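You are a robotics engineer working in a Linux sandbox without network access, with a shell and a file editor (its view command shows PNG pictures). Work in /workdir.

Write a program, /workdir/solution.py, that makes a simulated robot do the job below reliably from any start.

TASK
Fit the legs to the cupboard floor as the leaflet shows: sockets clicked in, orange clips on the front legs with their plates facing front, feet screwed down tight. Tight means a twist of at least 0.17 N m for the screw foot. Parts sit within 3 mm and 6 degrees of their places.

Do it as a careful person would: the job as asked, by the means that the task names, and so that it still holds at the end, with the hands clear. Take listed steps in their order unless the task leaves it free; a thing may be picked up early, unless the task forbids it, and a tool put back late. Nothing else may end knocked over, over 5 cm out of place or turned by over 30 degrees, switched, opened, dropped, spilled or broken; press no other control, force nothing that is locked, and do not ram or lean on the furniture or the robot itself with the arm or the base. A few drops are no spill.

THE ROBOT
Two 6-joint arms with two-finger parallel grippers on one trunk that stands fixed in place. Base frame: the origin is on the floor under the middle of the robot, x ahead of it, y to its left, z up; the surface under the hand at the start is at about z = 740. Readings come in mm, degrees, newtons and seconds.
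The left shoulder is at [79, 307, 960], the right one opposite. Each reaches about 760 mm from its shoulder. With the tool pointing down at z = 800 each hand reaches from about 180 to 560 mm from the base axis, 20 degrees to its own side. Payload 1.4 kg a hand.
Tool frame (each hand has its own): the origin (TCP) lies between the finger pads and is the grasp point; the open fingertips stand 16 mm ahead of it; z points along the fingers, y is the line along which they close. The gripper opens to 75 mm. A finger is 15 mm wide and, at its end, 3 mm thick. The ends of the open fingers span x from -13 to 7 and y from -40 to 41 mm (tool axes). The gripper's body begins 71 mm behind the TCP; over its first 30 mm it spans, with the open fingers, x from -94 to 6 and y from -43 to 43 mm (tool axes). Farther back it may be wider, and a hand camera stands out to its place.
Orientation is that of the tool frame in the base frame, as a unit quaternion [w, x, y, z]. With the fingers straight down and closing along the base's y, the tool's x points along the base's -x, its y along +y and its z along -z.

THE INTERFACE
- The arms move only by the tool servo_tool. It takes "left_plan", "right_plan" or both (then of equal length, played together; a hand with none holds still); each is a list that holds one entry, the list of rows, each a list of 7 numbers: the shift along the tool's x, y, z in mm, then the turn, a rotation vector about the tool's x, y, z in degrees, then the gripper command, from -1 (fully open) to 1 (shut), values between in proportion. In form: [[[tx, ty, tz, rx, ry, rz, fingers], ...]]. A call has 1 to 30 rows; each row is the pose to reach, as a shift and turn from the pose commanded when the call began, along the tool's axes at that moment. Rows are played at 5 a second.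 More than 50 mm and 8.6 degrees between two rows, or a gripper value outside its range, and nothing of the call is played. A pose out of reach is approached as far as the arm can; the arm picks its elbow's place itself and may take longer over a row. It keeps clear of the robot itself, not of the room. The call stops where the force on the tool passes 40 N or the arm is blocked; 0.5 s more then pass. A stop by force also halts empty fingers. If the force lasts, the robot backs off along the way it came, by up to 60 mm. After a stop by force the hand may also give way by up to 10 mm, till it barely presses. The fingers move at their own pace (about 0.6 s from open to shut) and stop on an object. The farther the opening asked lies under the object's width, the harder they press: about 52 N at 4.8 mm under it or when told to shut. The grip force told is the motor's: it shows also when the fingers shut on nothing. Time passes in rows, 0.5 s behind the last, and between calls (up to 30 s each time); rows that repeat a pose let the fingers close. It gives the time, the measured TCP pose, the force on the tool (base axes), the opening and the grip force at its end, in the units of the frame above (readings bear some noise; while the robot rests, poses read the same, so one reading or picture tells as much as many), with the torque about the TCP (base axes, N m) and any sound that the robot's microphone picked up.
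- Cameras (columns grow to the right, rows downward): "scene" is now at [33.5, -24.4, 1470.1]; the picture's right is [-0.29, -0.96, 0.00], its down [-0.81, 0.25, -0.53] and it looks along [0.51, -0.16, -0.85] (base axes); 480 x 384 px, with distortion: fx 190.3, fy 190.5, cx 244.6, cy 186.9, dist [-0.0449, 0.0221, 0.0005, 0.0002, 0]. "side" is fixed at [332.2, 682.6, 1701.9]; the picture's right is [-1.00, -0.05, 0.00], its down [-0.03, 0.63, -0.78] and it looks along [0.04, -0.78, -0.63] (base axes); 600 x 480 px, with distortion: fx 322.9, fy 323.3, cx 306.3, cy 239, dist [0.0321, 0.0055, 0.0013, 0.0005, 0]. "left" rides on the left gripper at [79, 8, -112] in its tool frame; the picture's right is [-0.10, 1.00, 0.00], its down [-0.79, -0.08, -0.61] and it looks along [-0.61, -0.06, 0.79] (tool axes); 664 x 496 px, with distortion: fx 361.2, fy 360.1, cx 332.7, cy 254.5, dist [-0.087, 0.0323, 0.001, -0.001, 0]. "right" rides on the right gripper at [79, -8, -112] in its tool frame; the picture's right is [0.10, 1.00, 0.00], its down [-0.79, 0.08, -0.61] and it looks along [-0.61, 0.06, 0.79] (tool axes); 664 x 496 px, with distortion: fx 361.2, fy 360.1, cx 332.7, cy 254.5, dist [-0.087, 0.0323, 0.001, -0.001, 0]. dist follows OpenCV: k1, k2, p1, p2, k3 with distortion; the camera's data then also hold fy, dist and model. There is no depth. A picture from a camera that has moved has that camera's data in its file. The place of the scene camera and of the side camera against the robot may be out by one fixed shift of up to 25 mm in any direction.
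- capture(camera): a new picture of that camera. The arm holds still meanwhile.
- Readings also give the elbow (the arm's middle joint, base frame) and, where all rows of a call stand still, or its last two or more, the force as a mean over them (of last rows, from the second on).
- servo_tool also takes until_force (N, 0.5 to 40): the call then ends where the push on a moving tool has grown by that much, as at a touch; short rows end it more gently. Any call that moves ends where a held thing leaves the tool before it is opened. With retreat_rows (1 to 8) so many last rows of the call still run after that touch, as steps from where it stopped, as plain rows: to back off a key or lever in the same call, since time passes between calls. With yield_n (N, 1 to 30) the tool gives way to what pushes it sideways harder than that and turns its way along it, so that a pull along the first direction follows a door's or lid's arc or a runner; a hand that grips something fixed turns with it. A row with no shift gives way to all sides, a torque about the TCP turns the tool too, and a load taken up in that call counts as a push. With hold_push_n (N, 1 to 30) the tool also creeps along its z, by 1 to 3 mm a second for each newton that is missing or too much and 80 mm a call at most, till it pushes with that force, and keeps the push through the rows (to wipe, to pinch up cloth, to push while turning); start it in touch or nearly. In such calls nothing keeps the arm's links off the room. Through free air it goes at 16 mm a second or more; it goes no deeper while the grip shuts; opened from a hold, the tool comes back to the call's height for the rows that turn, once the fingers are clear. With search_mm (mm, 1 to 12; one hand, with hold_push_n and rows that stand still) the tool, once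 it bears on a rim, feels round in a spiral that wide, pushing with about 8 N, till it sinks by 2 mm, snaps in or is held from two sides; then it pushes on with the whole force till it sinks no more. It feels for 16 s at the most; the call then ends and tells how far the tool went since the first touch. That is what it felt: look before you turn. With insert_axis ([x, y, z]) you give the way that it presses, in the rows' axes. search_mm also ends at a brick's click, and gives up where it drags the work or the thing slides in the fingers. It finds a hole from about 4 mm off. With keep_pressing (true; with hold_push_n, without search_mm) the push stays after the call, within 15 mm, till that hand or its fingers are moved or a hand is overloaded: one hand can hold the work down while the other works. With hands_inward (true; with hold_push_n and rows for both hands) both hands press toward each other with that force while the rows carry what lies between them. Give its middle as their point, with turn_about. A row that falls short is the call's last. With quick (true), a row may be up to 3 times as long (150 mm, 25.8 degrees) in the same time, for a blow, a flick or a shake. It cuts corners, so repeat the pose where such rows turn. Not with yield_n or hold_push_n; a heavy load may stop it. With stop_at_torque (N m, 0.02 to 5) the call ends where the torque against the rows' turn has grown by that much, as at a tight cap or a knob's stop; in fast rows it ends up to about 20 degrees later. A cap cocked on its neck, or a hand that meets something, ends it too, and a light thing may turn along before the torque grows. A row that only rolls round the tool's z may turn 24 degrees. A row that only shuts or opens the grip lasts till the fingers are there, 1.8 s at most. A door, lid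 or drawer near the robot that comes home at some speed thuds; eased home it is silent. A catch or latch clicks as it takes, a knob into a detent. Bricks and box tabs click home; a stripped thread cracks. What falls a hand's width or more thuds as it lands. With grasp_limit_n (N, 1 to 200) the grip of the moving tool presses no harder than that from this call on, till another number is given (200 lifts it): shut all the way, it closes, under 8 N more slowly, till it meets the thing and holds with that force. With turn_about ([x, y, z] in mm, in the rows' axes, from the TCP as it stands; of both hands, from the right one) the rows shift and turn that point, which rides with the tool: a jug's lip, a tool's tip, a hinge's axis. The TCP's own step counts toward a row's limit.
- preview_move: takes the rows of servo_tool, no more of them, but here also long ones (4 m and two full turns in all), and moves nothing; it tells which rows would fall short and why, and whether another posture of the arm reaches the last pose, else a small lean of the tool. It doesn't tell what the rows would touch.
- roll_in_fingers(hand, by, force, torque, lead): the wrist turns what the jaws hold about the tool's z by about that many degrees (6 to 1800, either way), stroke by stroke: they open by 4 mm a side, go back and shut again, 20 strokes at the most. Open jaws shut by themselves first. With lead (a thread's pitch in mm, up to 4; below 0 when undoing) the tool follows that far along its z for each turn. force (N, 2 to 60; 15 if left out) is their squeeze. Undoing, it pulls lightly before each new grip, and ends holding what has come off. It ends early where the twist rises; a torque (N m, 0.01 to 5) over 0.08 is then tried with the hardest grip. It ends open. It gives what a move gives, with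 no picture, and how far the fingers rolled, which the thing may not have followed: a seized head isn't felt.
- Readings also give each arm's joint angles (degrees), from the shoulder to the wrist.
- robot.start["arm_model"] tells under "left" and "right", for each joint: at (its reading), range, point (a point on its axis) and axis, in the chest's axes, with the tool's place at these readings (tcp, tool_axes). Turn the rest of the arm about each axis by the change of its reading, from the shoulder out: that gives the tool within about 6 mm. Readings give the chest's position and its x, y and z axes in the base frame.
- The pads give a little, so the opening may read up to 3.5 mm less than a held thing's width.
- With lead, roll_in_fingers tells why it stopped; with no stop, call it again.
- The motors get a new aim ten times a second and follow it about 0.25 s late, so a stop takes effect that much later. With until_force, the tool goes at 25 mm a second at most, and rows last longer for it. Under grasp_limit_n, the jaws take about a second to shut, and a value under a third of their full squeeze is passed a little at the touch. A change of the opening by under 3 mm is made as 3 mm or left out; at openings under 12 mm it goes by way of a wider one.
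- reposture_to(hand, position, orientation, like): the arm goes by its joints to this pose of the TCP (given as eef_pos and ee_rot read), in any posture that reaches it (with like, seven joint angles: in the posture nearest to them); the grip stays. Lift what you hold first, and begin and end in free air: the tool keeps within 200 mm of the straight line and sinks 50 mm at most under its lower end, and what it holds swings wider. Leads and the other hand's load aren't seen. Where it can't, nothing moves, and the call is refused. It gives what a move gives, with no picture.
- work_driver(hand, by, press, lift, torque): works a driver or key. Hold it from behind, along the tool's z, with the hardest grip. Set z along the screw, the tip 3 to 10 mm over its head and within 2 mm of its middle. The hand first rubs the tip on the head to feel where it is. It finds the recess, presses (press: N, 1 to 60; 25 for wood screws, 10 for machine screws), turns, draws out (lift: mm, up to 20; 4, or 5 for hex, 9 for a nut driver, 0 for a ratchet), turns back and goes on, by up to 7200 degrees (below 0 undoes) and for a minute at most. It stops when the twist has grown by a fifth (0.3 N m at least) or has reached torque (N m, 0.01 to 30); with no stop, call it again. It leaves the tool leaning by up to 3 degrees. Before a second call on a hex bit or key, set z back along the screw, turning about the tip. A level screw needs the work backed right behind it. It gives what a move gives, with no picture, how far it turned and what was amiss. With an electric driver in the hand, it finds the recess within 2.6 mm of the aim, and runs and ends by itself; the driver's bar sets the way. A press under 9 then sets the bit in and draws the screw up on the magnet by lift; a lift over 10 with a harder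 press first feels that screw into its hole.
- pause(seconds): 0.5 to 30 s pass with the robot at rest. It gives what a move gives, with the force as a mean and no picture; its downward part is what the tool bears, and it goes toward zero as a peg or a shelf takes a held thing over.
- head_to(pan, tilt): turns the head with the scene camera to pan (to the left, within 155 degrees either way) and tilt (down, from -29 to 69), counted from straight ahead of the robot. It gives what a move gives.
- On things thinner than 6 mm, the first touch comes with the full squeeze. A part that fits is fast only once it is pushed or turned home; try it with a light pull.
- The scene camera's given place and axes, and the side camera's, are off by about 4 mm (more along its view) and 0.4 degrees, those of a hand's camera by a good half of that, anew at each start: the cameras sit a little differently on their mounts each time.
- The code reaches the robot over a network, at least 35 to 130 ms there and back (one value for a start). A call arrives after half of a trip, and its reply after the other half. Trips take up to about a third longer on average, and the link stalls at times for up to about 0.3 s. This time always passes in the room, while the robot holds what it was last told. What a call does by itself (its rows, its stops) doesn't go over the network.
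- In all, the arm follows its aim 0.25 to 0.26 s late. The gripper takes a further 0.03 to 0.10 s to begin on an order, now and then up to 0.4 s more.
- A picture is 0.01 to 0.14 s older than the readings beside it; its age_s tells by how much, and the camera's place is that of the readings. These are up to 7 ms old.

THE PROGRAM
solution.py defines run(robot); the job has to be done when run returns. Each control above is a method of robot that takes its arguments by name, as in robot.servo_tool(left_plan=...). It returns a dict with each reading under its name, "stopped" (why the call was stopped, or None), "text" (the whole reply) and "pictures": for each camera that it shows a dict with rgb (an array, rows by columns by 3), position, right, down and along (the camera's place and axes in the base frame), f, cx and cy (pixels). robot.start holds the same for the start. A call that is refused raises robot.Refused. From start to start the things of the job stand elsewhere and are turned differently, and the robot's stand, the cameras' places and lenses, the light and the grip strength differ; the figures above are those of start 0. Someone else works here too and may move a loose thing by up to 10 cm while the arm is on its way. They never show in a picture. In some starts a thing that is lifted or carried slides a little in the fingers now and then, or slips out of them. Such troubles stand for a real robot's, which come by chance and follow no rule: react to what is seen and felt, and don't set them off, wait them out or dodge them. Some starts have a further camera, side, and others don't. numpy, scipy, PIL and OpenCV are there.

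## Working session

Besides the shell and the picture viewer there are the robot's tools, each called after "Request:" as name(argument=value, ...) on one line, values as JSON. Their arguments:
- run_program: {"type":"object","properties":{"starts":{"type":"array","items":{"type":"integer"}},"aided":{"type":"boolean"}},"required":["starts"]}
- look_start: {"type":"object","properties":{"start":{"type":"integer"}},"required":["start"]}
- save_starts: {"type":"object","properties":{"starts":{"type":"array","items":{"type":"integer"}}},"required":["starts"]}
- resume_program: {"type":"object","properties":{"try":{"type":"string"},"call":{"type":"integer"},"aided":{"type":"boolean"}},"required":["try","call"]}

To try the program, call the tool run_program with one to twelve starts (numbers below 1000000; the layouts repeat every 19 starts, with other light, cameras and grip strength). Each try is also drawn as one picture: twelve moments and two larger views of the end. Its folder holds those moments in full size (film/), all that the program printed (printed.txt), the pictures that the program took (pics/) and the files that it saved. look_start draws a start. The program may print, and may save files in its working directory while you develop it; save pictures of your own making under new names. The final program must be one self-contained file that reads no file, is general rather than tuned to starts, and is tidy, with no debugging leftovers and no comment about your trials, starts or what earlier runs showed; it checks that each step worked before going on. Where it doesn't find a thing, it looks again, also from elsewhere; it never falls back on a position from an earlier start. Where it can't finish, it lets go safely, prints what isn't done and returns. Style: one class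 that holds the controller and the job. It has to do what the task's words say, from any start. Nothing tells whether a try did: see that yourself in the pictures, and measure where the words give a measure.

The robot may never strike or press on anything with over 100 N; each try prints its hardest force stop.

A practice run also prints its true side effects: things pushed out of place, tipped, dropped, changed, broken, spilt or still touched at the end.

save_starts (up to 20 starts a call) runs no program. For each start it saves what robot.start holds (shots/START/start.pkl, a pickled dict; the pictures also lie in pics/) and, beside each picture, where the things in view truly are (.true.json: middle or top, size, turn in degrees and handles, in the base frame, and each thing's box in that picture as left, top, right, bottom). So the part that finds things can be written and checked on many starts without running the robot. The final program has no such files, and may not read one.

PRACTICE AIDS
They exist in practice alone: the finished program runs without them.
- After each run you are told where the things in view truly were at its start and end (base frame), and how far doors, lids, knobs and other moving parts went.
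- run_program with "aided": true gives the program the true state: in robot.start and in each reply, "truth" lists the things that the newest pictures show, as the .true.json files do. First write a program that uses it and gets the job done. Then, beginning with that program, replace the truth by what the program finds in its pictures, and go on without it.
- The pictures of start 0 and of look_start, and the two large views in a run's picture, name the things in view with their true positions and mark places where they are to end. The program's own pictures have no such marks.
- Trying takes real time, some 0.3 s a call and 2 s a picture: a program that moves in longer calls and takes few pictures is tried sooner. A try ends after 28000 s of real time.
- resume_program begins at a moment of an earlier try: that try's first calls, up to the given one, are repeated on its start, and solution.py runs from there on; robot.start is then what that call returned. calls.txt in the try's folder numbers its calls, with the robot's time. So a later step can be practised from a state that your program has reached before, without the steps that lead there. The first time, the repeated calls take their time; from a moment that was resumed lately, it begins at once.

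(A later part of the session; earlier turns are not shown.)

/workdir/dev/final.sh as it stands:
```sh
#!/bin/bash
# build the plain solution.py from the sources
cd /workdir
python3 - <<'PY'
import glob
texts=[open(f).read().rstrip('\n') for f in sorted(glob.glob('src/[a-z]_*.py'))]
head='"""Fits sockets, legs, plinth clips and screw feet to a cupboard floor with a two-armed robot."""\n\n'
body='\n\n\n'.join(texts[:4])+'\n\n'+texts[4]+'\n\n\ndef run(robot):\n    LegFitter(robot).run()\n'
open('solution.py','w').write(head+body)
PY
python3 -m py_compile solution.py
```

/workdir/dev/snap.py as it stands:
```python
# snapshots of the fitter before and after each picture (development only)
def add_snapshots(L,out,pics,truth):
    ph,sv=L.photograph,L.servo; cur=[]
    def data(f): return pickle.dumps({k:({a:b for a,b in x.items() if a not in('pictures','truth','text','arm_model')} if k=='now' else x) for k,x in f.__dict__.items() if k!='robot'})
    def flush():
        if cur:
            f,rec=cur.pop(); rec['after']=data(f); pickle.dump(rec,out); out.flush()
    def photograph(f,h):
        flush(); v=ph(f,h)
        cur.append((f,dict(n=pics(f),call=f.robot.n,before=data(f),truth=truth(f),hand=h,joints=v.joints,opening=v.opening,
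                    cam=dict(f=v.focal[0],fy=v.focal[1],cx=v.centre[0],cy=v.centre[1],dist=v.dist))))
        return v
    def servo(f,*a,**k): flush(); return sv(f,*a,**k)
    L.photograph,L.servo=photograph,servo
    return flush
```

```bash
cd /workdir && sed -n 380,750p src/d_robot.py
```

```text
    def weigh(self, views, kind, guess):
        """How well the nearest views bear out a guess, and the part that they show."""
        corners = apply(guess, np.concatenate(kind.rough.solids))
        sights = [view for view in views
                  if usable(view, view.robot, project(view, apply(view.from_world, corners))).mean() > 0.85]
        sights.sort(key=lambda view: np.linalg.norm(view.camera[:3, 3] - guess[:3, 3]))
        sights = [(view, self.mask(view) if kind.tilt else view.robot) for view in sights[:3]]
        if kind.tilt and sights:  # a fallen part has to look the same way in all views
            fits = [self.locate(view, kind, guess, mask, 2 + kind.height // 2, True) for view, mask in sights]
            guess = max(fits, key=lambda f: f.support * min(f.count, 50)).pose
        fits = [self.locate(view, kind, guess, mask, 8, not kind.tilt) for view, mask in sights]
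        agreeing = [f for f in fits if f.count >= 20 and np.linalg.norm(f.moved) < 15]
        if not agreeing:
            return 0.0, None
        best = max(agreeing, key=lambda f: f.support - 0.15 * f.peg_hidden)
        supports = [best.support] + [f.support for f in agreeing] + [0.4] * (len(fits) - len(agreeing))
        part = Record(name=kind.name, kind=kind, pose=best.pose, corner=None, done=False)
        return np.mean(supports) - 0.05 * (kind is not KINDS[kind.name]), part

    def find_parts(self, views, name, guesses):
        """Adds the missing parts of a name from those guesses that the views bear out best."""
        added = []
        for support, part in sorted((self.weigh(views, *guess) for guess in guesses), key=lambda found: -found[0]):
            if support > 0.62 and self.missing(name):
                others = [self.middle_of(p) for p in self.parts if p.name == name]
                if all(np.linalg.norm((other - self.middle_of(part))[:2]) > 42 for other in others):
                    self.parts.append(part)
                    added.append(part)
        return added

    def find_leaflet(self, views):
        x, y, _ = self.state[FLOOR_STATE]
        ring = rectangle(148, LEAFLET_HALF, 0) + [148, 0, 0]
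        frame = pose(turn(1, LEAFLET_LEAN - 90), (0, 0, TABLE))
        found = sheet_candidates(views, ring, frame, x + np.arange(130, 400, 10.0), y + np.arange(-200, 201, 14.0),
                                 np.arange(-20, 21, 4.0), 4)
        places = np.array([p.pose[:3, 3] for p in self.parts]).reshape(-1, 3)
        for x, y, yaw in found:
            behind, across, _ = apply(inverse(upright(x, y, TABLE, yaw)), places).T
            if not np.any((behind > 0) & (np.abs(across) < LEAFLET_HALF)):
                self.leaflets.append(upright(x, y, TABLE, yaw))
                return

    def find_jig(self, views):
        """Notes the neighbouring jig, known by its green rim and tab, and its leaflet as things to keep off."""
        spots = []
        for view in views:
            sight = rays(view, view.green[usable(view, view.robot, view.green)]) @ view.camera[:3, :3].T
            sight = sight[sight[:, 2] < -0.3]
            spots.append((view.camera[:3, 3] + sight * (TABLE + 8 - view.camera[2, 3]) / sight[:, 2:])[:, :2])
        spots = np.concatenate(spots)
        spots = spots[np.all((spots > [200, 150]) & (spots < [700, 600]), 1)]
        if len(spots) > 100:
            tip = np.percentile(spots[:, 1], 2)
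            jig = shift(np.median(spots[spots[:, 1] < tip + 8, 0]), tip, TABLE)
            places = apply(inverse(jig), np.array([p.pose[:3, 3] for p in self.parts]).reshape(-1, 3))
            if np.all(to_box(places, *JIG_BOXES[0]) > 0):
                self.jig = jig
                self.leaflets.append(jig @ shift(*JIG_LEAFLET))

    # ------------------------------------------------------------ keeping clear

    def clearance(self, points, ignore=(), ground=True):
        """Distance from sets of world points (..., n, 3) to the nearest known obstacle, up to 60 mm."""
        gaps = np.minimum(to_robot(points), 60)
        for leaflet in self.leaflets:
            local = apply(inverse(leaflet @ pose(turn(1, LEAFLET_LEAN))), points)
            gaps = np.minimum(gaps, to_box(local, (0, -LEAFLET_HALF, 0), (150, LEAFLET_HALF, 300)) - 6)
        low = points[..., 2] < FLOOR_TOP + 180
        points, near = points[low], [gaps[low]]
        if ground:
            near.append(points[:, 2] - TABLE)
            near.append(to_box(apply(inverse(self.floor()), points), -np.r_[FLOOR_HALF, 30], np.r_[FLOOR_HALF, 0]))
        if self.jig is not None:
            near += [to_box(points - self.jig[:3, 3], *bounds) for bounds in JIG_BOXES]
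        bounds = points.min(0, initial=np.inf) - 96, points.max(0, initial=-np.inf) + 96
        for part in self.parts:
            x, y, z = middle = self.middle_of(part)
            around = np.all((bounds[0] < middle) & (middle < bounds[1]))
            if around and not self.in_hand(part) and not any(part is other for other in ignore):
                bottom = z - part.kind.height / 2
                near += [to_post(points, x, y, radius, bottom + top) for radius, top in part.kind.tiers]
        gaps[low] = np.min(near, 0)
        return gaps.min(-1)

    def widest(self, hand):
        return max(self.opening(hand), 37.5 * (1 - self.fingers[hand]))

    def load_points(self, hand):
        """Points over the hand and what it holds, in the tool's frame."""
        points, part = gripper_points(self.widest(hand)), self.held[hand]
        if part is not None:
            rings = [circle(radius, z, 10) for radius, top in KINDS[part.name].tiers for z in (0, top / 2, top)]
            points = np.r_[points, apply(part.grasp, np.concatenate(rings))]
        return points

    def load_gap(self, hand, tools):
        """How near the hand or what it holds comes to the robot itself at true tool poses."""
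        placed = apply_each(tools, self.load_points(hand))
        return np.minimum(to_robot(placed).min(-1), self.robot_gap(hand, tools, self.widest(hand)))

    def raised(self, hand, tool, height):
        """Joints for the tool lifted to a height, shifted or leant as far as the arm needs for that."""
        outward = tool[:2, 3] - [60, -300 * SIDE[hand]]
        outward /= np.linalg.norm(outward)
        options, changes = [], itertools.product(range(-80, 200, 20), range(0, 41, 5))
        for back, lean in sorted(changes, key=lambda change: abs(change[0]) + 4 * change[1]):
            leant = from_step([0, 0, 0, outward[1] * lean, -outward[0] * lean, 0])[:3, :3] @ tool[:3, :3]
            options.append(pose(leant, np.r_[tool[:2, 3] - back * outward, max(height, tool[2, 3])]))
        for option in np.array(options)[self.room(hand, np.array(options)) > 3]:
            if self.load_gap(hand, option) > 10:
                return self.joints_for(hand, option)
        return None

    def ascent(self, hand, tool, height):
        """Joints on the way from a pose up to a height: first out from under the robot's shelf, then up."""
        if tool[2, 3] >= height:
            return []
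        upward = np.array([shift(z=z) @ tool for z in np.linspace(0, height - tool[2, 3], 8)])
        out = next((x for x in range(0, 120, 8) if self.load_gap(hand, shift(x) @ upward).min() > 8), 0)
        tool = shift(out) @ tool
        return [self.joints_for(hand, tool)][:out] + [self.raised(hand, tool, height)]

    def route(self, hand, goal):
        """Joint readings along a clear way to the goal, or None."""
        start, first, last = self.tool(hand), self.joints(hand), self.joints_for(hand, goal)
        if np.isnan(last).any():
            return None
        points, best = self.load_points(hand), (6, None)

        def gaps_at(tools):
            return np.minimum(self.clearance(apply_each(tools, points)), self.load_gap(hand, tools))

        tips = apply_each(np.array([start, goal]), points)
        ends, moves = gaps_at(np.array([start, goal])), tips[1] - tips[0]
        cruise = TABLE + 110 + max(start[2, 3] - tips[0, :, 2].min(), goal[2, 3] - tips[1, :, 2].min())
        heights = list(np.arange(cruise, cruise + 130, 25)) + [cruise - 25, cruise - 50, 0]
        if np.linalg.norm(moves, axis=1).max() < 80 or np.linalg.norm(moves[:, :2], axis=1).max() < 30:
            heights.insert(0, 0)
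        for tuck, height in itertools.product((0, 130), heights):
            via = [self.raised(hand, shift(-tuck) @ self.tool(hand, (first + last) / 2), height)] if tuck else []
            stops = [first, *self.ascent(hand, start, height), *via, *self.ascent(hand, goal, height)[::-1], last]
            if any(stop is None or np.isnan(stop).any() for stop in stops):
                continue
            way = self.way_through(hand, stops)
            tools = np.array([self.tool(hand, joints) for joints in way])
            placed, gaps = apply_each(tools, points), gaps_at(tools)
            moved = [np.linalg.norm(placed - placed[i], axis=-1).min(-1) for i in (0, -1)]
            gap = gaps[gaps < np.minimum(ends[0] + 0.15 * moved[0], ends[1] + 0.15 * moved[1]) - 3].min(initial=30)
            if gap >= 25:
                return way
            best = max(best, (gap, way), key=lambda option: option[0])
        return best[1]

    @staticmethod
    def way_through(hand, stops):
        way = stops[:1]
        for a, b in zip(stops, stops[1:]):
            length = np.linalg.norm((arm_frames(hand, a)[-1] - arm_frames(hand, b)[-1])[:3, 3])
            way += list(np.linspace(a, b, int(max(length / 12, np.abs(b - a).max() / 3)) + 2)[1:])
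        return way

    # ------------------------------------------------------------ moving

    def servo(self, hand, steps, **options):
        rows = [[float(v) for v in step] + [self.fingers[hand]] for step in steps]
        try:
            reply = self.robot.servo_tool(**{hand + "_plan": [rows]}, **options)
        except self.robot.Refused as refusal:
            raise Setback(f"a move was refused ({refusal})") from refusal
        self.now.update(reply)
        self.clicks += any(word in str(reply.get("heard")) for word in ("snap", "click"))
        part = self.held[hand]
        if part is not None and self.opening(hand) < part.kind.width - 6:
            self.held[hand] = None
            self.forget(part, self.tool(hand)[:2, 3])
            raise Setback(f"a {part.name} slipped out of the fingers")
        return reply

    def follow(self, hand, way, stride=32.0, **options):
        """Plays a fine list of joint readings in rows of at most stride mm. False if it was stopped."""
        poses, rows = [self.reading(hand)] + [arm_frames(hand, joints)[-1] for joints in way], []
        last = poses[0]
        for here, following in zip(poses[1:], poses[2:] + [None]):
            step = None if following is None else to_step(inverse(last) @ following)
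            if step is None or np.linalg.norm(step[:3]) > stride or np.linalg.norm(step[3:]) > 8:
                pieces = int(np.max(np.linalg.norm(to_step(inverse(last) @ here).reshape(2, 3), axis=1) / [45, 8])) + 1
                rows += [between(last, here, (i + 1) / pieces) for i in range(pieces)]
                last = here
        origin = poses[0]
        while rows:
            count = 1
            while count < min(len(rows), 30) and np.linalg.norm(to_step(inverse(origin) @ rows[count])[3:]) < 60:
                count += 1
            if self.servo(hand, [to_step(inverse(origin) @ row) for row in rows[:count]], **options)["stopped"]:
                return False
            origin, rows = rows[count - 1], rows[count:]
        return True

    def travel(self, hand, goal):
        """Goes to a true tool pose clear of everything known, the other arm out of the way."""
        for _ in range(2):
            way = self.route(hand, goal)
            if way is None:
                return False
            self.follow(hand, way)
            miss = to_step(inverse(goal) @ self.tool(hand))
            if np.linalg.norm(miss[:3]) < 8 and np.linalg.norm(miss[3:]) < 4:
                return True
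        return False

    def line(self, hand, goal, stride=12.0, **options):
        """Goes straight to a nearby true tool pose."""
        start = self.tool(hand)
        size = np.linalg.norm(to_step(inverse(start) @ goal).reshape(2, 3), axis=1)
        count = int(max(size[0] / stride, size[1] / 6)) + 1
        way = [self.joints_for(hand, between(start, goal, (i + 1) / count)) for i in range(count)]
        way = [joints for joints in way if not np.isnan(joints).any()]
        return self.follow(hand, way, stride, **options) and len(way) == count

    def settle(self, hand, goal, point=PAD, mm=0.7, degrees=0.7, tries=6, **options):
        """Goes to a nearby pose and corrects for the joints' friction, judged at a tool point."""
        for _ in range(tries):
            if not self.line(hand, goal, **options):
                return False
            here = self.tool(hand)
            miss = (apply(goal, point) - apply(here, point)) * [1, 1, 0.5]
            if np.linalg.norm(miss) < mm and np.linalg.norm(to_step(inverse(goal) @ here)[3:]) < degrees:
                return True
        return np.linalg.norm(miss) < 3 * mm

    def push(self, hand, goal, force):
        """Goes toward a nearby pose till it meets that force, and ends without leaning on what it has met."""
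        if self.line(hand, goal, 3, until_force=force):
            short = to_step(inverse(goal) @ self.tool(hand))
            self.servo(hand, [short / 2, short])

    def press(self, hand, force):
        """Presses the held part plumb down for a moment; with the soft wrist, a straight push also acts sideways."""
        joints, origin = self.joints(hand), inverse(self.reading(hand))
        heights = [(arm_frames(hand, joints + d)[-1] @ self.held[hand].grasp)[2, 3] for d in 0.01 * np.eye(7, 6, -1)]
        bend = -force * JOINT_GIVE * np.subtract(heights[1:], heights[0]) / np.radians(0.01) / 1000
        shares = 0.2, 0.4, 0.6, 0.8, 0.9, 1, 1, 0.7, 0.35, 0
        self.servo(hand, [to_step(origin @ arm_frames(hand, joints + share * bend)[-1]) for share in shares])

    def set_fingers(self, hand, opening, **options):
        self.fingers[hand] = float(np.clip(1 - opening / 37.5, -1, 1))
        return self.servo(hand, [np.zeros(6)], **options)

    def park(self, hand):
        goal = tool_pose((270, -400 * SIDE[hand], 970), -25 * SIDE[hand], 0)
        return np.linalg.norm((goal - self.tool(hand))[:3, 3]) < 20 or self.travel(hand, goal)

    def take_turn(self, hand):
        """Sends the other arm out of this one's way."""
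        return self.park("left" if hand == "right" else "right")

    # ------------------------------------------------------------ the survey

    def look_from(self, hand, position, heading, pitch):
        """A view from a pose given as for the right hand; the left takes its mirror image."""
        x, y, z = position
        goal = tool_pose((x, y * SIDE[hand], z), heading * SIDE[hand], pitch)
        joints = self.raised(hand, goal, z)
        if joints is not None:
            self.travel(hand, self.tool(hand, joints))
        return self.photograph(hand)

    def look_at(self, hand, point, distance, heading=None):
        """A view of a point from about that far, along about that heading if one is given; None if out of reach."""
        aim = apply(self.camera_mount(hand, self.state), np.array([0, -0.25, 0.97]) * distance)
        tools = shift(*point) @ LEANS @ shift(*PAD) @ shift(*-aim)
        costs = self.awkwardness(hand, tools, 75, 0, [], wanted=40) + (PITCHES / 15) ** 2
        costs += self.blindness(hand, tools, (max(point[0] - distance / 4, SHELF_EDGE[0]), point[1], TABLE))
        if heading is not None:
            costs += (wrap(HEADINGS - heading)[:, None] / 25) ** 2
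        best = np.unravel_index(costs.argmin(), costs.shape)
        if np.isinf(costs[best]) or not self.take_turn(hand) or not self.travel(hand, tools[best]):
            return None
        return self.photograph(hand)

    def survey(self):
        """Learns the arms' errors on the floor's holes and finds the parts."""
        views = []
        for hand in SIDE:
            self.park(hand)
        for hand in SIDE:
            self.take_turn(hand)
            fingers_seen = learnt = False
            for outlook in FLOOR_VIEWS + [SHELF_VIEW] + BENCH_VIEWS:
                view = self.look_from(hand, *outlook)
                fingers_seen = fingers_seen or self.see_fingers(view)
                if learnt:
                    self.see_floor(view)
                else:
                    learnt = self.floor_known and self.search_floor(view, False) or self.search_floor(view, True)
                if outlook is SHELF_VIEW:
                    self.see_shelf(view)
                views.append(view)
        if not self.floor_known:
            return False
        for view in views:
            self.aim(view)
        for name in ("leg", "socket", "clip", "foot"):
            self.find_parts(views, name, self.guesses(views, [KINDS[name]], *BENCH_GRID))
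        self.find_leaflet(views)
        self.find_jig(views)
        borne = np.array([*apply(self.floor(), rectangle(*FLOOR_HALF, 0)), *(p.pose[:3, 3] for p in self.parts)])
        self.bench = cv2.convexHull(borne[:, :2].astype(np.float32))  # the table surely reaches this far
        for name in KINDS:
            if self.missing(name):
                self.search(name)
        return True

    def find_strays(self, views, name, xs, ys):
        """Looks for missing parts however they may have come to rest, also on their corners."""
        kind = KINDS[name]
        guesses = [(kind, self.seat(name, corner) @ shift(z=z)) for corner in self.open_corners(name)
                   for z in (THREAD_START * (name == "foot"), kind.travel) if self.fitted(name, corner) is None]
        if kind.shape.tone == "dark" and xs[0] < SHADE_REACH:  # no dark part stands out in the shelf's shadow
            spots = box([SHELF_HIGH[0] + 17], ys[::4], [TABLE])
            guesses += [(kind, shift(*spot)) for spot in spots if self.clearance(spot[None] + [0, 0, 30]) > 10]
        for kinds in [kind], [k for k in DROPPED if k.name == name]:
            guesses += self.guesses(views, kinds, xs, ys)
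        return self.find_parts(views, name, guesses)

    def search(self, name):
        """Looks for the missing parts of a name: round the place where one was lost, then all over the bench."""
        near, views = self.lost_at.pop(name, None), []

        def look(hand, x, y, distance, heading):
            view = self.look_at(hand, (x, y, TABLE), distance, heading)
            if view is not None:
                self.see_floor(view)
                views.append(view)

        def find(hand, xs, ys):
            fallen = [part for part in self.find_strays(views, name, xs, ys) if part.kind is not KINDS[name]]
            for part in fallen:
                look(hand, *self.middle_of(part)[:2], 230, None)
            if fallen:
                self.parts = [p for p in self.parts if not any(p is part for part in fallen)]
                self.find_strays(views, name, xs, ys)

        if near is not None:
            hand, span = "left" if near[1] > 0 else "right", np.arange(-170, 171, 4.0)
            self.set_fingers(hand, 75)
            for heading in (-45, 45, 0):
                look(hand, *near, 380, heading)
            find(hand, near[0] + span, near[1] + span)
        for hand in SIDE:
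            if self.missing(name):
                self.set_fingers(hand, 75)
                for (x, y), heading in itertools.product(SEARCH_SPOTS, (-30, 60)):
                    look(hand, x, y * SIDE[hand], 340, (heading - 20 * (self.setbacks % 4)) * SIDE[hand])
                find(hand, *BENCH_GRID)

    def find_floor(self, view):
        """True if a view shows the floor where it is expected; else the floor is looked for anew from farther off."""
        if self.see_floor(view):
            return True
        middle = self.floor()[:3, 3]
        for heading in (0, 45, -45):
            view = self.look_at(view.hand, middle, 420, heading) or view
            if self.see_floor(view) or self.search_floor(view, True):
                return False
        raise Setback("the cupboard floor can't be made out")
```

```bash
cd /workdir && bash dev/final.sh && wc -l solution.py && awk 'length>120' solution.py | wc -l && grep -nE "truth|open\(|pickle|import " solution.py; cp solution.py dev/candidate4.py; rm -rf tmp/src_v4; cp -r src tmp/src_v4
```

```text
1896 solution.py
0
3:import functools
4:import itertools
5:from types import SimpleNamespace as Record
7:import cv2
8:import numpy as np
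9:from scipy.ndimage import map_coordinates, maximum_filter
10:from scipy.spatial.transform import Rotation
```

Request:
run_program(starts=[400,401,402,403,404,405,406,407,408,409,410,411], aided=false)

```text
start 400: the program ran to its end; ended at 1132 s after 752 calls; force stops 0; side effects: none; picture: runs/041_start400/film.png
truly, at the start (base frame, mm): cupboard floor middle [356.0, 87.0, 749.0], turned -13.0 degrees; cabinet leg middle [193.0, -142.0, 786.0], turned -55.0 degrees; cabinet leg middle [278.0, -112.0, 786.0], turned -102.0 degrees; cabinet leg middle [362.0, -107.0, 786.0], turned -84.0 degrees; cabinet leg middle [486.0, -165.0, 786.0], turned -70.0 degrees; plinth clip middle [278.0, -182.0, 748.0], turned -81.0 degrees; plinth clip middle [399.0, -176.0, 748.0], turned -146.0 degrees; leg socket middle [224.0, 316.0, 757.0], turned -90.0 degrees; screw foot middle [229.0, 395.0, 756.0], turned -164.0 degrees; leg socket middle [308.0, 291.0, 757.0], turned -97.0 degrees; screw foot middle [442.0, 402.0, 756.0], turned -98.0 degrees; leg socket middle [397.0, 289.0, 757.0], turned -90.0 degrees; screw foot middle [339.0, 394.0, 756.0], turned 139.0 degrees; leg socket middle [528.0, 309.0, 757.0], turned -89.0 degrees; screw foot middle [584.0, 397.0, 756.0], turned 105.0 degrees; star knob middle [286.0, 590.0, 832.0], turned -90.0 degrees
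truly, at the end (base frame, mm): cupboard floor middle [356.0, 88.0, 749.0], turned -13.0 degrees; cabinet leg middle [237.0, 37.0, 809.0], turned -104.0 degrees; cabinet leg middle [477.0, 148.0, 809.0], turned -14.0 degrees; cabinet leg middle [442.0, -9.0, 809.0], turned -104.0 degrees; cabinet leg middle [272.0, 194.0, 809.0], turned -13.0 degrees; plinth clip middle [236.0, 30.0, 807.0], turned -13.0 degrees; plinth clip middle [441.0, -16.0, 807.0], turned -13.0 degrees; leg socket middle [237.0, 37.0, 765.0], turned -13.0 degrees; screw foot middle [272.0, 194.0, 848.0], turned -87.0 degrees; leg socket middle [272.0, 194.0, 765.0], turned 167.0 degrees; screw foot middle [477.0, 148.0, 848.0], turned -135.0 degrees; leg socket middle [442.0, -9.0, 765.0], turned -103.0 degrees; screw foot middle [237.0, 37.0, 848.0], turned 60.0 degrees; leg socket middle [477.0, 148.0, 766.0], turned -103.0 degrees; screw foot middle [442.0, -9.0, 848.0], turned 52.0 degrees; star knob middle [286.0, 590.0, 832.0], turned -90.0 degrees
All legs are fitted.

start 401: the program ran to its end; ended at 1707 s after 1110 calls; force stops 0; side effects: none; picture: runs/041_start401/film.png
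truly, at the start (base frame, mm): cupboard floor middle [327.0, -108.0, 749.0], turned -86.0 degrees; cabinet leg middle [204.0, -326.0, 786.0], turned -94.0 degrees; cabinet leg middle [337.0, -324.0, 786.0], turned -78.0 degrees; cabinet leg middle [405.0, -312.0, 786.0], turned 31.0 degrees; cabinet leg middle [514.0, -268.0, 786.0], turned -52.0 degrees; plinth clip middle [241.0, -412.0, 748.0], turned -72.0 degrees; plinth clip middle [419.0, -399.0, 748.0], turned -140.0 degrees; leg socket middle [214.0, 133.0, 757.0], turned -88.0 degrees; screw foot middle [210.0, 216.0, 756.0], turned 87.0 degrees; leg socket middle [309.0, 101.0, 757.0], turned -106.0 degrees; screw foot middle [333.0, 216.0, 756.0], turned -79.0 degrees; leg socket middle [384.0, 125.0, 757.0], turned -91.0 degrees; screw foot middle [606.0, 156.0, 756.0], turned 102.0 degrees; leg socket middle [494.0, 135.0, 757.0], turned -56.0 degrees; screw foot middle [436.0, 277.0, 756.0], turned 55.0 degrees; star knob middle [286.0, 390.0, 832.0], turned -90.0 degrees
truly, at the end (base frame, mm): cupboard floor middle [328.0, -109.0, 749.0], turned -86.0 degrees; cabinet leg middle [260.0, -219.0, 809.0], turned 3.0 degrees; cabinet leg middle [419.0, -207.0, 809.0], turned -88.0 degrees; cabinet leg middle [405.0, 2.0, 809.0], turned 3.0 degrees; plinth clip middle [252.0, -218.0, 807.0], turned -91.0 degrees; screw foot middle [164.0, 165.0, 756.0], turned 88.0 degrees; leg socket middle [419.0, -207.0, 765.0], turned -176.0 degrees; screw foot middle [419.0, -207.0, 848.0], turned -137.0 degrees; leg socket middle [405.0, 2.0, 765.0], turned -86.0 degrees; screw foot middle [260.0, -219.0, 848.0], turned 50.0 degrees; leg socket middle [260.0, -219.0, 766.0], turned -86.0 degrees; star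 knob middle [286.0, 390.0, 832.0], turned -90.0 degrees; bridge bar middle [311.0, 390.0, 816.0], turned -90.0 degrees; cracked roller middle [286.0, 390.0, 789.0], turned -90.0 degrees; edgebander leaflet middle [589.0, 560.0, 873.0], turned -90.0 degrees
Trying again: a foot is not where it was.
Trying again: a foot can't be found.
Trying again: no hand can stand a fallen foot up.
Trying again: a foot can't be found.
Trying again: a foot can't be found.
Trying again: a foot can't be found.
Trying again: a foot can't be found.
Trying again: a foot can't be found.
Trying again: a foot can't be found.
Trying again: no hand can stand a fallen foot up.
Not done: 1 x foot

start 402: the program ran to its end; ended at 1207 s after 820 calls; force stops 0; side effects: none; picture: runs/041_start402/film.png
truly, at the start (base frame, mm): cupboard floor middle [356.0, -118.0, 749.0], turned -88.0 degrees; cabinet leg middle [278.0, -317.0, 786.0], turned -101.0 degrees; cabinet leg middle [356.0, -321.0, 786.0], turned -92.0 degrees; cabinet leg middle [439.0, -315.0, 786.0], turned -87.0 degrees; cabinet leg middle [525.0, -363.0, 786.0], turned -49.0 degrees; plinth clip middle [281.0, -388.0, 748.0], turned -82.0 degrees; plinth clip middle [378.0, -391.0, 748.0], turned -147.0 degrees; leg socket middle [252.0, 112.0, 757.0], turned -97.0 degrees; screw foot middle [351.0, 196.0, 756.0], turned -6.0 degrees; leg socket middle [364.0, 97.0, 757.0], turned 176.0 degrees; screw foot middle [264.0, 209.0, 756.0], turned 8.0 degrees; leg socket middle [441.0, 94.0, 757.0], turned -83.0 degrees; screw foot middle [680.0, 139.0, 756.0], turned 111.0 degrees; leg socket middle [518.0, 128.0, 757.0], turned -80.0 degrees; screw foot middle [522.0, 211.0, 756.0], turned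 112.0 degrees; star knob middle [336.0, 390.0, 832.0], turned -90.0 degrees
truly, at the end (base frame, mm): cupboard floor middle [356.0, -119.0, 749.0], turned -88.0 degrees; cabinet leg middle [284.0, -226.0, 809.0], turned -89.0 degrees; cabinet leg middle [277.0, -16.0, 809.0], turned 1.0 degrees; cabinet leg middle [444.0, -221.0, 809.0], turned -89.0 degrees; cabinet leg middle [437.0, -11.0, 810.0], turned 1.0 degrees; plinth clip middle [277.0, -226.0, 807.0], turned -88.0 degrees; plinth clip middle [270.0, -16.0, 807.0], turned -90.0 degrees; leg socket middle [284.0, -226.0, 765.0], turned -88.0 degrees; screw foot middle [277.0, -16.0, 848.0], turned -40.0 degrees; leg socket middle [444.0, -221.0, 765.0], turned 92.0 degrees; screw foot middle [444.0, -221.0, 848.0], turned -70.0 degrees; leg socket middle [277.0, -16.0, 765.0], turned -88.0 degrees; screw foot middle [284.0, -226.0, 848.0], turned 83.0 degrees; leg socket middle [437.0, -11.0, 766.0], turned -88.0 degrees; screw foot middle [437.0, -10.0, 849.0], turned 77.0 degrees; star knob middle [336.0, 390.0, 832.0], turned -90.0 degrees
Trying again: a socket is not where it was.
All legs are fitted.

start 403: the program ran to its end; ended at 1164 s after 744 calls; force stops 0; side effects: none; picture: runs/041_start403/film.png
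truly, at the start (base frame, mm): cupboard floor middle [346.0, 35.0, 749.0], turned -90.0 degrees; cabinet leg middle [227.0, -155.0, 786.0], turned -74.0 degrees; cabinet leg middle [292.0, -184.0, 786.0], turned -89.0 degrees; cabinet leg middle [407.0, -154.0, 786.0], turned -75.0 degrees; cabinet leg middle [480.0, -190.0, 786.0], turned -9.0 degrees; plinth clip middle [279.0, -252.0, 748.0], turned -51.0 degrees; plinth clip middle [394.0, -245.0, 748.0], turned -136.0 degrees; leg socket middle [208.0, 260.0, 757.0], turned -102.0 degrees; screw foot middle [181.0, 341.0, 756.0], turned 106.0 degrees; leg socket middle [294.0, 257.0, 757.0], turned -78.0 degrees; screw foot middle [350.0, 386.0, 756.0], turned 51.0 degrees; leg socket middle [382.0, 298.0, 757.0], turned -101.0 degrees; screw foot middle [563.0, 321.0, 756.0], turned 3.0 degrees; leg socket middle [491.0, 238.0, 757.0], turned 24.0 degrees; screw foot middle [467.0, 439.0, 756.0], turned -134.0 degrees; star knob middle [286.0, 540.0, 832.0], turned -90.0 degrees
truly, at the end (base frame, mm): cupboard floor middle [346.0, 36.0, 749.0], turned -90.0 degrees; cabinet leg middle [270.0, -69.0, 809.0], turned -2.0 degrees; cabinet leg middle [431.0, 140.0, 809.0], turned -92.0 degrees; cabinet leg middle [430.0, -69.0, 809.0], turned -92.0 degrees; cabinet leg middle [271.0, 141.0, 809.0], turned -2.0 degrees; plinth clip middle [262.0, -69.0, 807.0], turned -91.0 degrees; plinth clip middle [263.0, 142.0, 807.0], turned -93.0 degrees; leg socket middle [271.0, 141.0, 766.0], turned -90.0 degrees; screw foot middle [271.0, 141.0, 848.0], turned -175.0 degrees; leg socket middle [431.0, 140.0, 765.0], turned 180.0 degrees; screw foot middle [431.0, 140.0, 848.0], turned -67.0 degrees; leg socket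 middle [270.0, -69.0, 765.0], turned 180.0 degrees; screw foot middle [430.0, -69.0, 848.0], turned -45.0 degrees; leg socket middle [430.0, -70.0, 765.0], turned 0.0 degrees; screw foot middle [270.0, -69.0, 848.0], turned 147.0 degrees; star knob middle [286.0, 540.0, 832.0], turned -90.0 degrees
Trying again: a socket is not where it was.
All legs are fitted.

start 404: the program ran to its end; ended at 1149 s after 773 calls; force stops 0; side effects: none; picture: runs/041_start404/film.png
truly, at the start (base frame, mm): cupboard floor middle [345.0, -15.0, 749.0], turned -90.0 degrees; cabinet leg middle [202.0, -270.0, 786.0], turned -68.0 degrees; cabinet leg middle [269.0, -206.0, 786.0], turned -83.0 degrees; cabinet leg middle [396.0, -211.0, 786.0], turned -80.0 degrees; cabinet leg middle [497.0, -207.0, 786.0], turned -45.0 degrees; plinth clip middle [299.0, -294.0, 748.0], turned -80.0 degrees; plinth clip middle [489.0, -302.0, 748.0], turned -122.0 degrees; leg socket middle [221.0, 217.0, 757.0], turned -166.0 degrees; screw foot middle [201.0, 301.0, 756.0], turned 140.0 degrees; leg socket middle [311.0, 233.0, 757.0], turned -92.0 degrees; screw foot middle [458.0, 382.0, 756.0], turned -25.0 degrees; leg socket middle [387.0, 214.0, 757.0], turned -110.0 degrees; screw foot middle [360.0, 317.0, 756.0], turned 136.0 degrees; leg socket middle [473.0, 245.0, 757.0], turned -79.0 degrees; screw foot middle [621.0, 296.0, 756.0], turned -51.0 degrees; star knob middle [286.0, 490.0, 832.0], turned -90.0 degrees
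truly, at the end (base frame, mm): cupboard floor middle [346.0, -15.0, 749.0], turned -90.0 degrees; cabinet leg middle [271.0, -120.0, 809.0], turned -91.0 degrees; cabinet leg middle [431.0, 90.0, 809.0], turned -1.0 degrees; cabinet leg middle [430.0, -120.0, 809.0], turned -91.0 degrees; cabinet leg middle [271.0, 90.0, 809.0], turned -1.0 degrees; plinth clip middle [263.0, -120.0, 807.0], turned -91.0 degrees; plinth clip middle [263.0, 90.0, 807.0], turned -89.0 degrees; leg socket middle [271.0, 90.0, 765.0], turned 180.0 degrees; screw foot middle [271.0, 90.0, 848.0], turned -177.0 degrees; leg socket middle [431.0, 90.0, 766.0], turned -90.0 degrees; screw foot middle [271.0, -120.0, 848.0], turned -102.0 degrees; leg socket middle [270.0, -120.0, 765.0], turned 180.0 degrees; screw foot middle [431.0, 89.0, 848.0], turned 144.0 degrees; leg socket middle [430.0, -120.0, 766.0], turned -90.0 degrees; screw foot middle [430.0, -120.0, 848.0], turned -98.0 degrees; star knob middle [286.0, 490.0, 832.0], turned -90.0 degrees
Trying again: a foot is not where it was.
All legs are fitted.

start 405: the program ran to its end; ended at 1199 s after 763 calls; force stops 0; side effects: none; picture: runs/041_start405/film.png
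truly, at the start (base frame, mm): cupboard floor middle [406.0, 30.0, 749.0], turned -85.0 degrees; cabinet leg middle [310.0, -208.0, 786.0], turned -87.0 degrees; cabinet leg middle [395.0, -179.0, 786.0], turned -87.0 degrees; cabinet leg middle [601.0, -97.0, 786.0], turned -49.0 degrees; cabinet leg middle [602.0, -163.0, 786.0], turned -41.0 degrees; plinth clip middle [381.0, -245.0, 748.0], turned -74.0 degrees; plinth clip middle [481.0, -261.0, 748.0], turned -122.0 degrees; leg socket middle [303.0, 255.0, 757.0], turned -109.0 degrees; screw foot middle [295.0, 359.0, 756.0], turned 161.0 degrees; leg socket middle [390.0, 254.0, 757.0], turned 139.0 degrees; screw foot middle [380.0, 332.0, 756.0], turned -93.0 degrees; leg socket middle [471.0, 291.0, 757.0], turned -96.0 degrees; screw foot middle [526.0, 420.0, 756.0], turned 19.0 degrees; leg socket middle [575.0, 281.0, 757.0], turned -104.0 degrees; screw foot middle [687.0, 404.0, 756.0], turned 127.0 degrees; star knob middle [386.0, 540.0, 832.0], turned -90.0 degrees
truly, at the end (base frame, mm): cupboard floor middle [407.0, 30.0, 749.0], turned -85.0 degrees; cabinet leg middle [482.0, 142.0, 809.0], turned -86.0 degrees; cabinet leg middle [341.0, -81.0, 809.0], turned -86.0 degrees; cabinet leg middle [500.0, -67.0, 809.0], turned -86.0 degrees; cabinet leg middle [322.0, 128.0, 809.0], turned 4.0 degrees; plinth clip middle [333.0, -82.0, 807.0], turned -85.0 degrees; plinth clip middle [314.0, 127.0, 807.0], turned -84.0 degrees; leg socket middle [322.0, 128.0, 765.0], turned -85.0 degrees; screw foot middle [322.0, 128.0, 848.0], turned 24.0 degrees; leg socket middle [341.0, -81.0, 765.0], turned 95.0 degrees; screw foot middle [482.0, 143.0, 848.0], turned -125.0 degrees; leg socket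 middle [481.0, 142.0, 766.0], turned -85.0 degrees; screw foot middle [341.0, -81.0, 848.0], turned -54.0 degrees; leg socket middle [500.0, -67.0, 765.0], turned -175.0 degrees; screw foot middle [500.0, -67.0, 848.0], turned 89.0 degrees; star knob middle [386.0, 540.0, 832.0], turned -90.0 degrees
Trying again: a socket is not where it was.
All legs are fitted.

start 406: the program ran to its end; ended at 1262 s after 839 calls; force stops 0; side effects: none; picture: runs/041_start406/film.png
truly, at the start (base frame, mm): cupboard floor middle [327.0, 40.0, 749.0], turned -87.0 degrees; cabinet leg middle [217.0, -215.0, 786.0], turned -82.0 degrees; cabinet leg middle [318.0, -158.0, 786.0], turned -110.0 degrees; cabinet leg middle [380.0, -154.0, 786.0], turned -69.0 degrees; cabinet leg middle [460.0, -200.0, 786.0], turned -58.0 degrees; plinth clip middle [302.0, -254.0, 748.0], turned -90.0 degrees; plinth clip middle [373.0, -258.0, 748.0], turned -109.0 degrees; leg socket middle [203.0, 259.0, 757.0], turned -117.0 degrees; screw foot middle [463.0, 431.0, 756.0], turned 132.0 degrees; leg socket middle [305.0, 254.0, 757.0], turned -76.0 degrees; screw foot middle [249.0, 349.0, 756.0], turned -175.0 degrees; leg socket middle [392.0, 279.0, 757.0], turned -95.0 degrees; screw foot middle [366.0, 379.0, 756.0], turned -53.0 degrees; leg socket middle [470.0, 264.0, 757.0], turned -108.0 degrees; screw foot middle [630.0, 310.0, 756.0], turned -39.0 degrees; star knob middle [286.0, 540.0, 832.0], turned -90.0 degrees
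truly, at the end (base frame, mm): cupboard floor middle [327.0, 40.0, 749.0], turned -88.0 degrees; cabinet leg middle [256.0, -68.0, 809.0], turned -89.0 degrees; cabinet leg middle [407.0, 149.0, 809.0], turned -89.0 degrees; cabinet leg middle [247.0, 142.0, 809.0], turned 1.0 degrees; cabinet leg middle [415.0, -61.0, 809.0], turned 1.0 degrees; plinth clip middle [248.0, -68.0, 807.0], turned -90.0 degrees; plinth clip middle [240.0, 142.0, 807.0], turned -85.0 degrees; leg socket middle [247.0, 142.0, 765.0], turned -88.0 degrees; screw foot middle [256.0, -68.0, 848.0], turned 57.0 degrees; leg socket middle [407.0, 149.0, 766.0], turned 2.0 degrees; screw foot middle [247.0, 142.0, 848.0], turned -174.0 degrees; leg socket middle [256.0, -68.0, 765.0], turned -178.0 degrees; screw foot middle [407.0, 149.0, 848.0], turned -45.0 degrees; leg socket middle [415.0, -61.0, 766.0], turned -178.0 degrees; screw foot middle [415.0, -61.0, 848.0], turned -91.0 degrees; star knob middle [286.0, 540.0, 832.0], turned -90.0 degrees
Trying again: the leg would not go in.
Trying again: a clip is not where it was.
All legs are fitted.

start 407: the program ran to its end; ended at 1134 s after 706 calls; force stops 0; side effects: none; picture: runs/041_start407/film.png
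truly, at the start (base frame, mm): cupboard floor middle [300.0, 40.0, 749.0], turned -87.0 degrees; cabinet leg middle [215.0, -224.0, 786.0], turned -80.0 degrees; cabinet leg middle [253.0, -159.0, 786.0], turned -80.0 degrees; cabinet leg middle [404.0, -149.0, 786.0], turned -89.0 degrees; cabinet leg middle [588.0, -132.0, 786.0], turned -13.0 degrees; plinth clip middle [296.0, -229.0, 748.0], turned -99.0 degrees; plinth clip middle [496.0, -182.0, 748.0], turned -145.0 degrees; leg socket middle [226.0, 238.0, 757.0], turned -90.0 degrees; screw foot middle [178.0, 315.0, 756.0], turned -78.0 degrees; leg socket middle [307.0, 264.0, 757.0], turned -92.0 degrees; screw foot middle [426.0, 300.0, 756.0], turned -4.0 degrees; leg socket middle [502.0, 133.0, 757.0], turned -74.0 degrees; screw foot middle [409.0, 383.0, 756.0], turned -47.0 degrees; leg socket middle [514.0, 250.0, 757.0], turned -87.0 degrees; screw foot middle [508.0, 426.0, 756.0], turned -64.0 degrees; cupboard legs leaflet middle [672.0, 131.0, 873.0], turned -88.0 degrees
truly, at the end (base frame, mm): cupboard floor middle [300.0, 41.0, 749.0], turned -88.0 degrees; cabinet leg middle [229.0, -68.0, 809.0], turned -88.0 degrees; cabinet leg middle [380.0, 149.0, 809.0], turned 1.0 degrees; cabinet leg middle [221.0, 142.0, 809.0], turned -88.0 degrees; cabinet leg middle [389.0, -61.0, 809.0], turned 1.0 degrees; plinth clip middle [222.0, -68.0, 807.0], turned -85.0 degrees; plinth clip middle [213.0, 142.0, 807.0], turned -88.0 degrees; leg socket middle [229.0, -67.0, 765.0], turned -88.0 degrees; screw foot middle [221.0, 142.0, 848.0], turned -53.0 degrees; leg socket middle [220.0, 142.0, 765.0], turned -88.0 degrees; screw foot middle [229.0, -68.0, 848.0], turned -62.0 degrees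; leg socket middle [389.0, -61.0, 765.0], turned -88.0 degrees; screw foot middle [380.0, 149.0, 848.0], turned -92.0 degrees; leg socket middle [380.0, 149.0, 765.0], turned -88.0 degrees; screw foot middle [389.0, -61.0, 848.0], turned -179.0 degrees; star knob middle [286.0, 540.0, 832.0], turned -90.0 degrees
All legs are fitted.

start 408: the program ran to its end; ended at 1192 s after 777 calls; force stops 0; side effects: none; picture: runs/041_start408/film.png
truly, at the start (base frame, mm): cupboard floor middle [440.0, -52.0, 749.0], turned -88.0 degrees; cabinet leg middle [282.0, -288.0, 786.0], turned -97.0 degrees; cabinet leg middle [345.0, -269.0, 786.0], turned -60.0 degrees; cabinet leg middle [482.0, -268.0, 786.0], turned -90.0 degrees; cabinet leg middle [539.0, -267.0, 786.0], turned -108.0 degrees; plinth clip middle [361.0, -357.0, 748.0], turned -86.0 degrees; plinth clip middle [453.0, -364.0, 748.0], turned -129.0 degrees; leg socket middle [305.0, 166.0, 757.0], turned -91.0 degrees; screw foot middle [315.0, 232.0, 756.0], turned -90.0 degrees; leg socket middle [403.0, 145.0, 757.0], turned -86.0 degrees; screw foot middle [426.0, 245.0, 756.0], turned -110.0 degrees; leg socket middle [489.0, 168.0, 757.0], turned -95.0 degrees; screw foot middle [338.0, 303.0, 756.0], turned 98.0 degrees; leg socket middle [579.0, 189.0, 757.0], turned -98.0 degrees; screw foot middle [666.0, 223.0, 756.0], turned -17.0 degrees; star knob middle [386.0, 440.0, 832.0], turned -90.0 degrees
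truly, at the end (base frame, mm): cupboard floor middle [441.0, -52.0, 749.0], turned -88.0 degrees; cabinet leg middle [368.0, -159.0, 809.0], turned 0.0 degrees; cabinet leg middle [362.0, 51.0, 809.0], turned 0.0 degrees; cabinet leg middle [522.0, 55.0, 809.0], turned 1.0 degrees; cabinet leg middle [528.0, -154.0, 809.0], turned -90.0 degrees; plinth clip middle [360.0, -159.0, 807.0], turned -88.0 degrees; plinth clip middle [355.0, 51.0, 807.0], turned -90.0 degrees; leg socket middle [528.0, -154.0, 766.0], turned -178.0 degrees; screw foot middle [528.0, -154.0, 848.0], turned -134.0 degrees; leg socket middle [362.0, 51.0, 765.0], turned -88.0 degrees; screw foot middle [522.0, 55.0, 848.0], turned -129.0 degrees; leg socket middle [522.0, 56.0, 765.0], turned -88.0 degrees; screw foot middle [362.0, 51.0, 848.0], turned 162.0 degrees; leg socket middle [368.0, -159.0, 765.0], turned -178.0 degrees; screw foot middle [368.0, -159.0, 848.0], turned -63.0 degrees; star knob middle [386.0, 440.0, 832.0], turned -90.0 degrees
Trying again: a leg slipped out of the fingers.
All legs are fitted.

start 409: the program ran to its end; ended at 1318 s after 818 calls; force stops 0; side effects: none; picture: runs/041_start409/film.png
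truly, at the start (base frame, mm): cupboard floor middle [417.0, 19.0, 749.0], turned -91.0 degrees; cabinet leg middle [270.0, -199.0, 786.0], turned -103.0 degrees; cabinet leg middle [337.0, -175.0, 786.0], turned 31.0 degrees; cabinet leg middle [585.0, -106.0, 786.0], turned -74.0 degrees; cabinet leg middle [574.0, -187.0, 786.0], turned -55.0 degrees; plinth clip middle [397.0, -264.0, 748.0], turned -56.0 degrees; plinth clip middle [505.0, -196.0, 748.0], turned -158.0 degrees; leg socket middle [293.0, 237.0, 757.0], turned -97.0 degrees; screw foot middle [318.0, 337.0, 756.0], turned 130.0 degrees; leg socket middle [411.0, 247.0, 757.0], turned -103.0 degrees; screw foot middle [422.0, 345.0, 756.0], turned -107.0 degrees; leg socket middle [493.0, 242.0, 757.0], turned -112.0 degrees; screw foot middle [535.0, 389.0, 756.0], turned -18.0 degrees; leg socket middle [663.0, 189.0, 757.0], turned -105.0 degrees; screw foot middle [670.0, 330.0, 756.0], turned -120.0 degrees; star knob middle [386.0, 540.0, 832.0], turned -90.0 degrees
truly, at the end (base frame, mm): cupboard floor middle [417.0, 19.0, 749.0], turned -91.0 degrees; cabinet leg middle [503.0, 123.0, 809.0], turned -92.0 degrees; cabinet leg middle [341.0, -85.0, 809.0], turned -2.0 degrees; cabinet leg middle [501.0, -87.0, 809.0], turned -91.0 degrees; cabinet leg middle [343.0, 125.0, 809.0], turned -2.0 degrees; plinth clip middle [335.0, 125.0, 807.0], turned -92.0 degrees; plinth clip middle [333.0, -85.0, 807.0], turned -91.0 degrees; leg socket middle [343.0, 125.0, 765.0], turned 179.0 degrees; screw foot middle [343.0, 125.0, 848.0], turned 69.0 degrees; leg socket middle [503.0, 123.0, 765.0], turned -91.0 degrees; screw foot middle [503.0, 123.0, 848.0], turned -136.0 degrees;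 leg socket middle [341.0, -85.0, 765.0], turned 179.0 degrees; screw foot middle [341.0, -85.0, 848.0], turned -79.0 degrees; leg socket middle [501.0, -87.0, 765.0], turned -91.0 degrees; screw foot middle [501.0, -87.0, 848.0], turned -163.0 degrees; star knob middle [386.0, 540.0, 832.0], turned -90.0 degrees
All legs are fitted.

start 410: the program ran to its end; ended at 1190 s after 809 calls; force stops 0; side effects: none; picture: runs/041_start410/film.png
truly, at the start (base frame, mm): cupboard floor middle [453.0, 26.0, 749.0], turned 7.0 degrees; cabinet leg middle [274.0, -181.0, 786.0], turned -76.0 degrees; cabinet leg middle [379.0, -175.0, 786.0], turned -86.0 degrees; cabinet leg middle [481.0, -167.0, 786.0], turned -78.0 degrees; cabinet leg middle [588.0, -170.0, 786.0], turned -84.0 degrees; plinth clip middle [388.0, -246.0, 748.0], turned -96.0 degrees; plinth clip middle [548.0, -243.0, 748.0], turned -106.0 degrees; leg socket middle [277.0, 225.0, 757.0], turned -94.0 degrees; screw foot middle [328.0, 310.0, 756.0], turned -150.0 degrees; leg socket middle [411.0, 246.0, 757.0], turned -91.0 degrees; screw foot middle [605.0, 396.0, 756.0], turned -19.0 degrees; leg socket middle [497.0, 264.0, 757.0], turned -83.0 degrees; screw foot middle [526.0, 377.0, 756.0], turned -78.0 degrees; leg socket middle [574.0, 249.0, 757.0], turned -88.0 degrees; screw foot middle [672.0, 277.0, 756.0], turned -58.0 degrees; cracked roller middle [386.0, 540.0, 789.0], turned -90.0 degrees
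truly, at the end (base frame, mm): cupboard floor middle [452.0, 27.0, 749.0], turned 7.0 degrees; cabinet leg middle [546.0, 124.0, 809.0], turned 6.0 degrees; cabinet leg middle [337.0, 97.0, 809.0], turned -83.0 degrees; cabinet leg middle [358.0, -62.0, 809.0], turned -84.0 degrees; cabinet leg middle [566.0, -34.0, 809.0], turned -83.0 degrees; plinth clip middle [359.0, -70.0, 807.0], turned 8.0 degrees; plinth clip middle [567.0, -42.0, 807.0], turned 8.0 degrees; leg socket middle [566.0, -35.0, 765.0], turned -173.0 degrees; screw foot middle [337.0, 97.0, 848.0], turned 171.0 degrees; leg socket middle [358.0, -62.0, 765.0], turned -173.0 degrees; screw foot middle [546.0, 124.0, 848.0], turned -44.0 degrees; leg socket middle [337.0, 97.0, 766.0], turned -83.0 degrees; screw foot middle [358.0, -62.0, 848.0], turned -130.0 degrees; leg socket middle [546.0, 124.0, 765.0], turned -83.0 degrees; screw foot middle [566.0, -34.0, 848.0], turned -87.0 degrees; star knob middle [386.0, 540.0, 832.0], turned -90.0 degrees
Trying again: the clip can't be brought over its corner.
All legs are fitted.

start 411: the program ran to its end; ended at 1212 s after 808 calls; force stops 0; side effects: none; picture: runs/041_start411/film.png
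truly, at the start (base frame, mm): cupboard floor middle [445.0, -69.0, 749.0], turned -90.0 degrees; cabinet leg middle [237.0, -252.0, 786.0], turned -89.0 degrees; cabinet leg middle [378.0, -274.0, 786.0], turned -94.0 degrees; cabinet leg middle [440.0, -266.0, 786.0], turned -91.0 degrees; cabinet leg middle [530.0, -264.0, 786.0], turned -69.0 degrees; plinth clip middle [277.0, -327.0, 748.0], turned -31.0 degrees; plinth clip middle [532.0, -347.0, 748.0], turned -142.0 degrees; leg socket middle [263.0, 11.0, 757.0], turned -110.0 degrees; screw foot middle [321.0, 235.0, 756.0], turned 143.0 degrees; leg socket middle [246.0, 95.0, 757.0], turned -91.0 degrees; screw foot middle [422.0, 270.0, 756.0], turned -13.0 degrees; leg socket middle [422.0, 177.0, 757.0], turned 172.0 degrees; screw foot middle [641.0, 234.0, 756.0], turned -27.0 degrees; leg socket middle [534.0, 135.0, 757.0], turned -95.0 degrees; screw foot middle [552.0, 208.0, 756.0], turned 99.0 degrees; star knob middle [336.0, 440.0, 832.0], turned -90.0 degrees
truly, at the end (base frame, mm): cupboard floor middle [446.0, -69.0, 749.0], turned -90.0 degrees; cabinet leg middle [370.0, -174.0, 809.0], turned -1.0 degrees; cabinet leg middle [370.0, 36.0, 809.0], turned -91.0 degrees; cabinet leg middle [530.0, -174.0, 809.0], turned -91.0 degrees; cabinet leg middle [530.0, 36.0, 809.0], turned -1.0 degrees; plinth clip middle [363.0, -174.0, 807.0], turned -91.0 degrees; plinth clip middle [362.0, 36.0, 807.0], turned -91.0 degrees; leg socket middle [530.0, -174.0, 765.0], turned -180.0 degrees; screw foot middle [530.0, -174.0, 848.0], turned 86.0 degrees; leg socket middle [370.0, -174.0, 765.0], turned 0.0 degrees; screw foot middle [370.0, 36.0, 848.0], turned -46.0 degrees; leg socket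 middle [370.0, 36.0, 765.0], turned -180.0 degrees; screw foot middle [370.0, -174.0, 848.0], turned -80.0 degrees; leg socket middle [530.0, 36.0, 766.0], turned -90.0 degrees; screw foot middle [529.0, 36.0, 848.0], turned 83.0 degrees; star knob middle [336.0, 440.0, 832.0], turned -90.0 degrees
Trying again: a foot is not where it was.
All legs are fitted.
```

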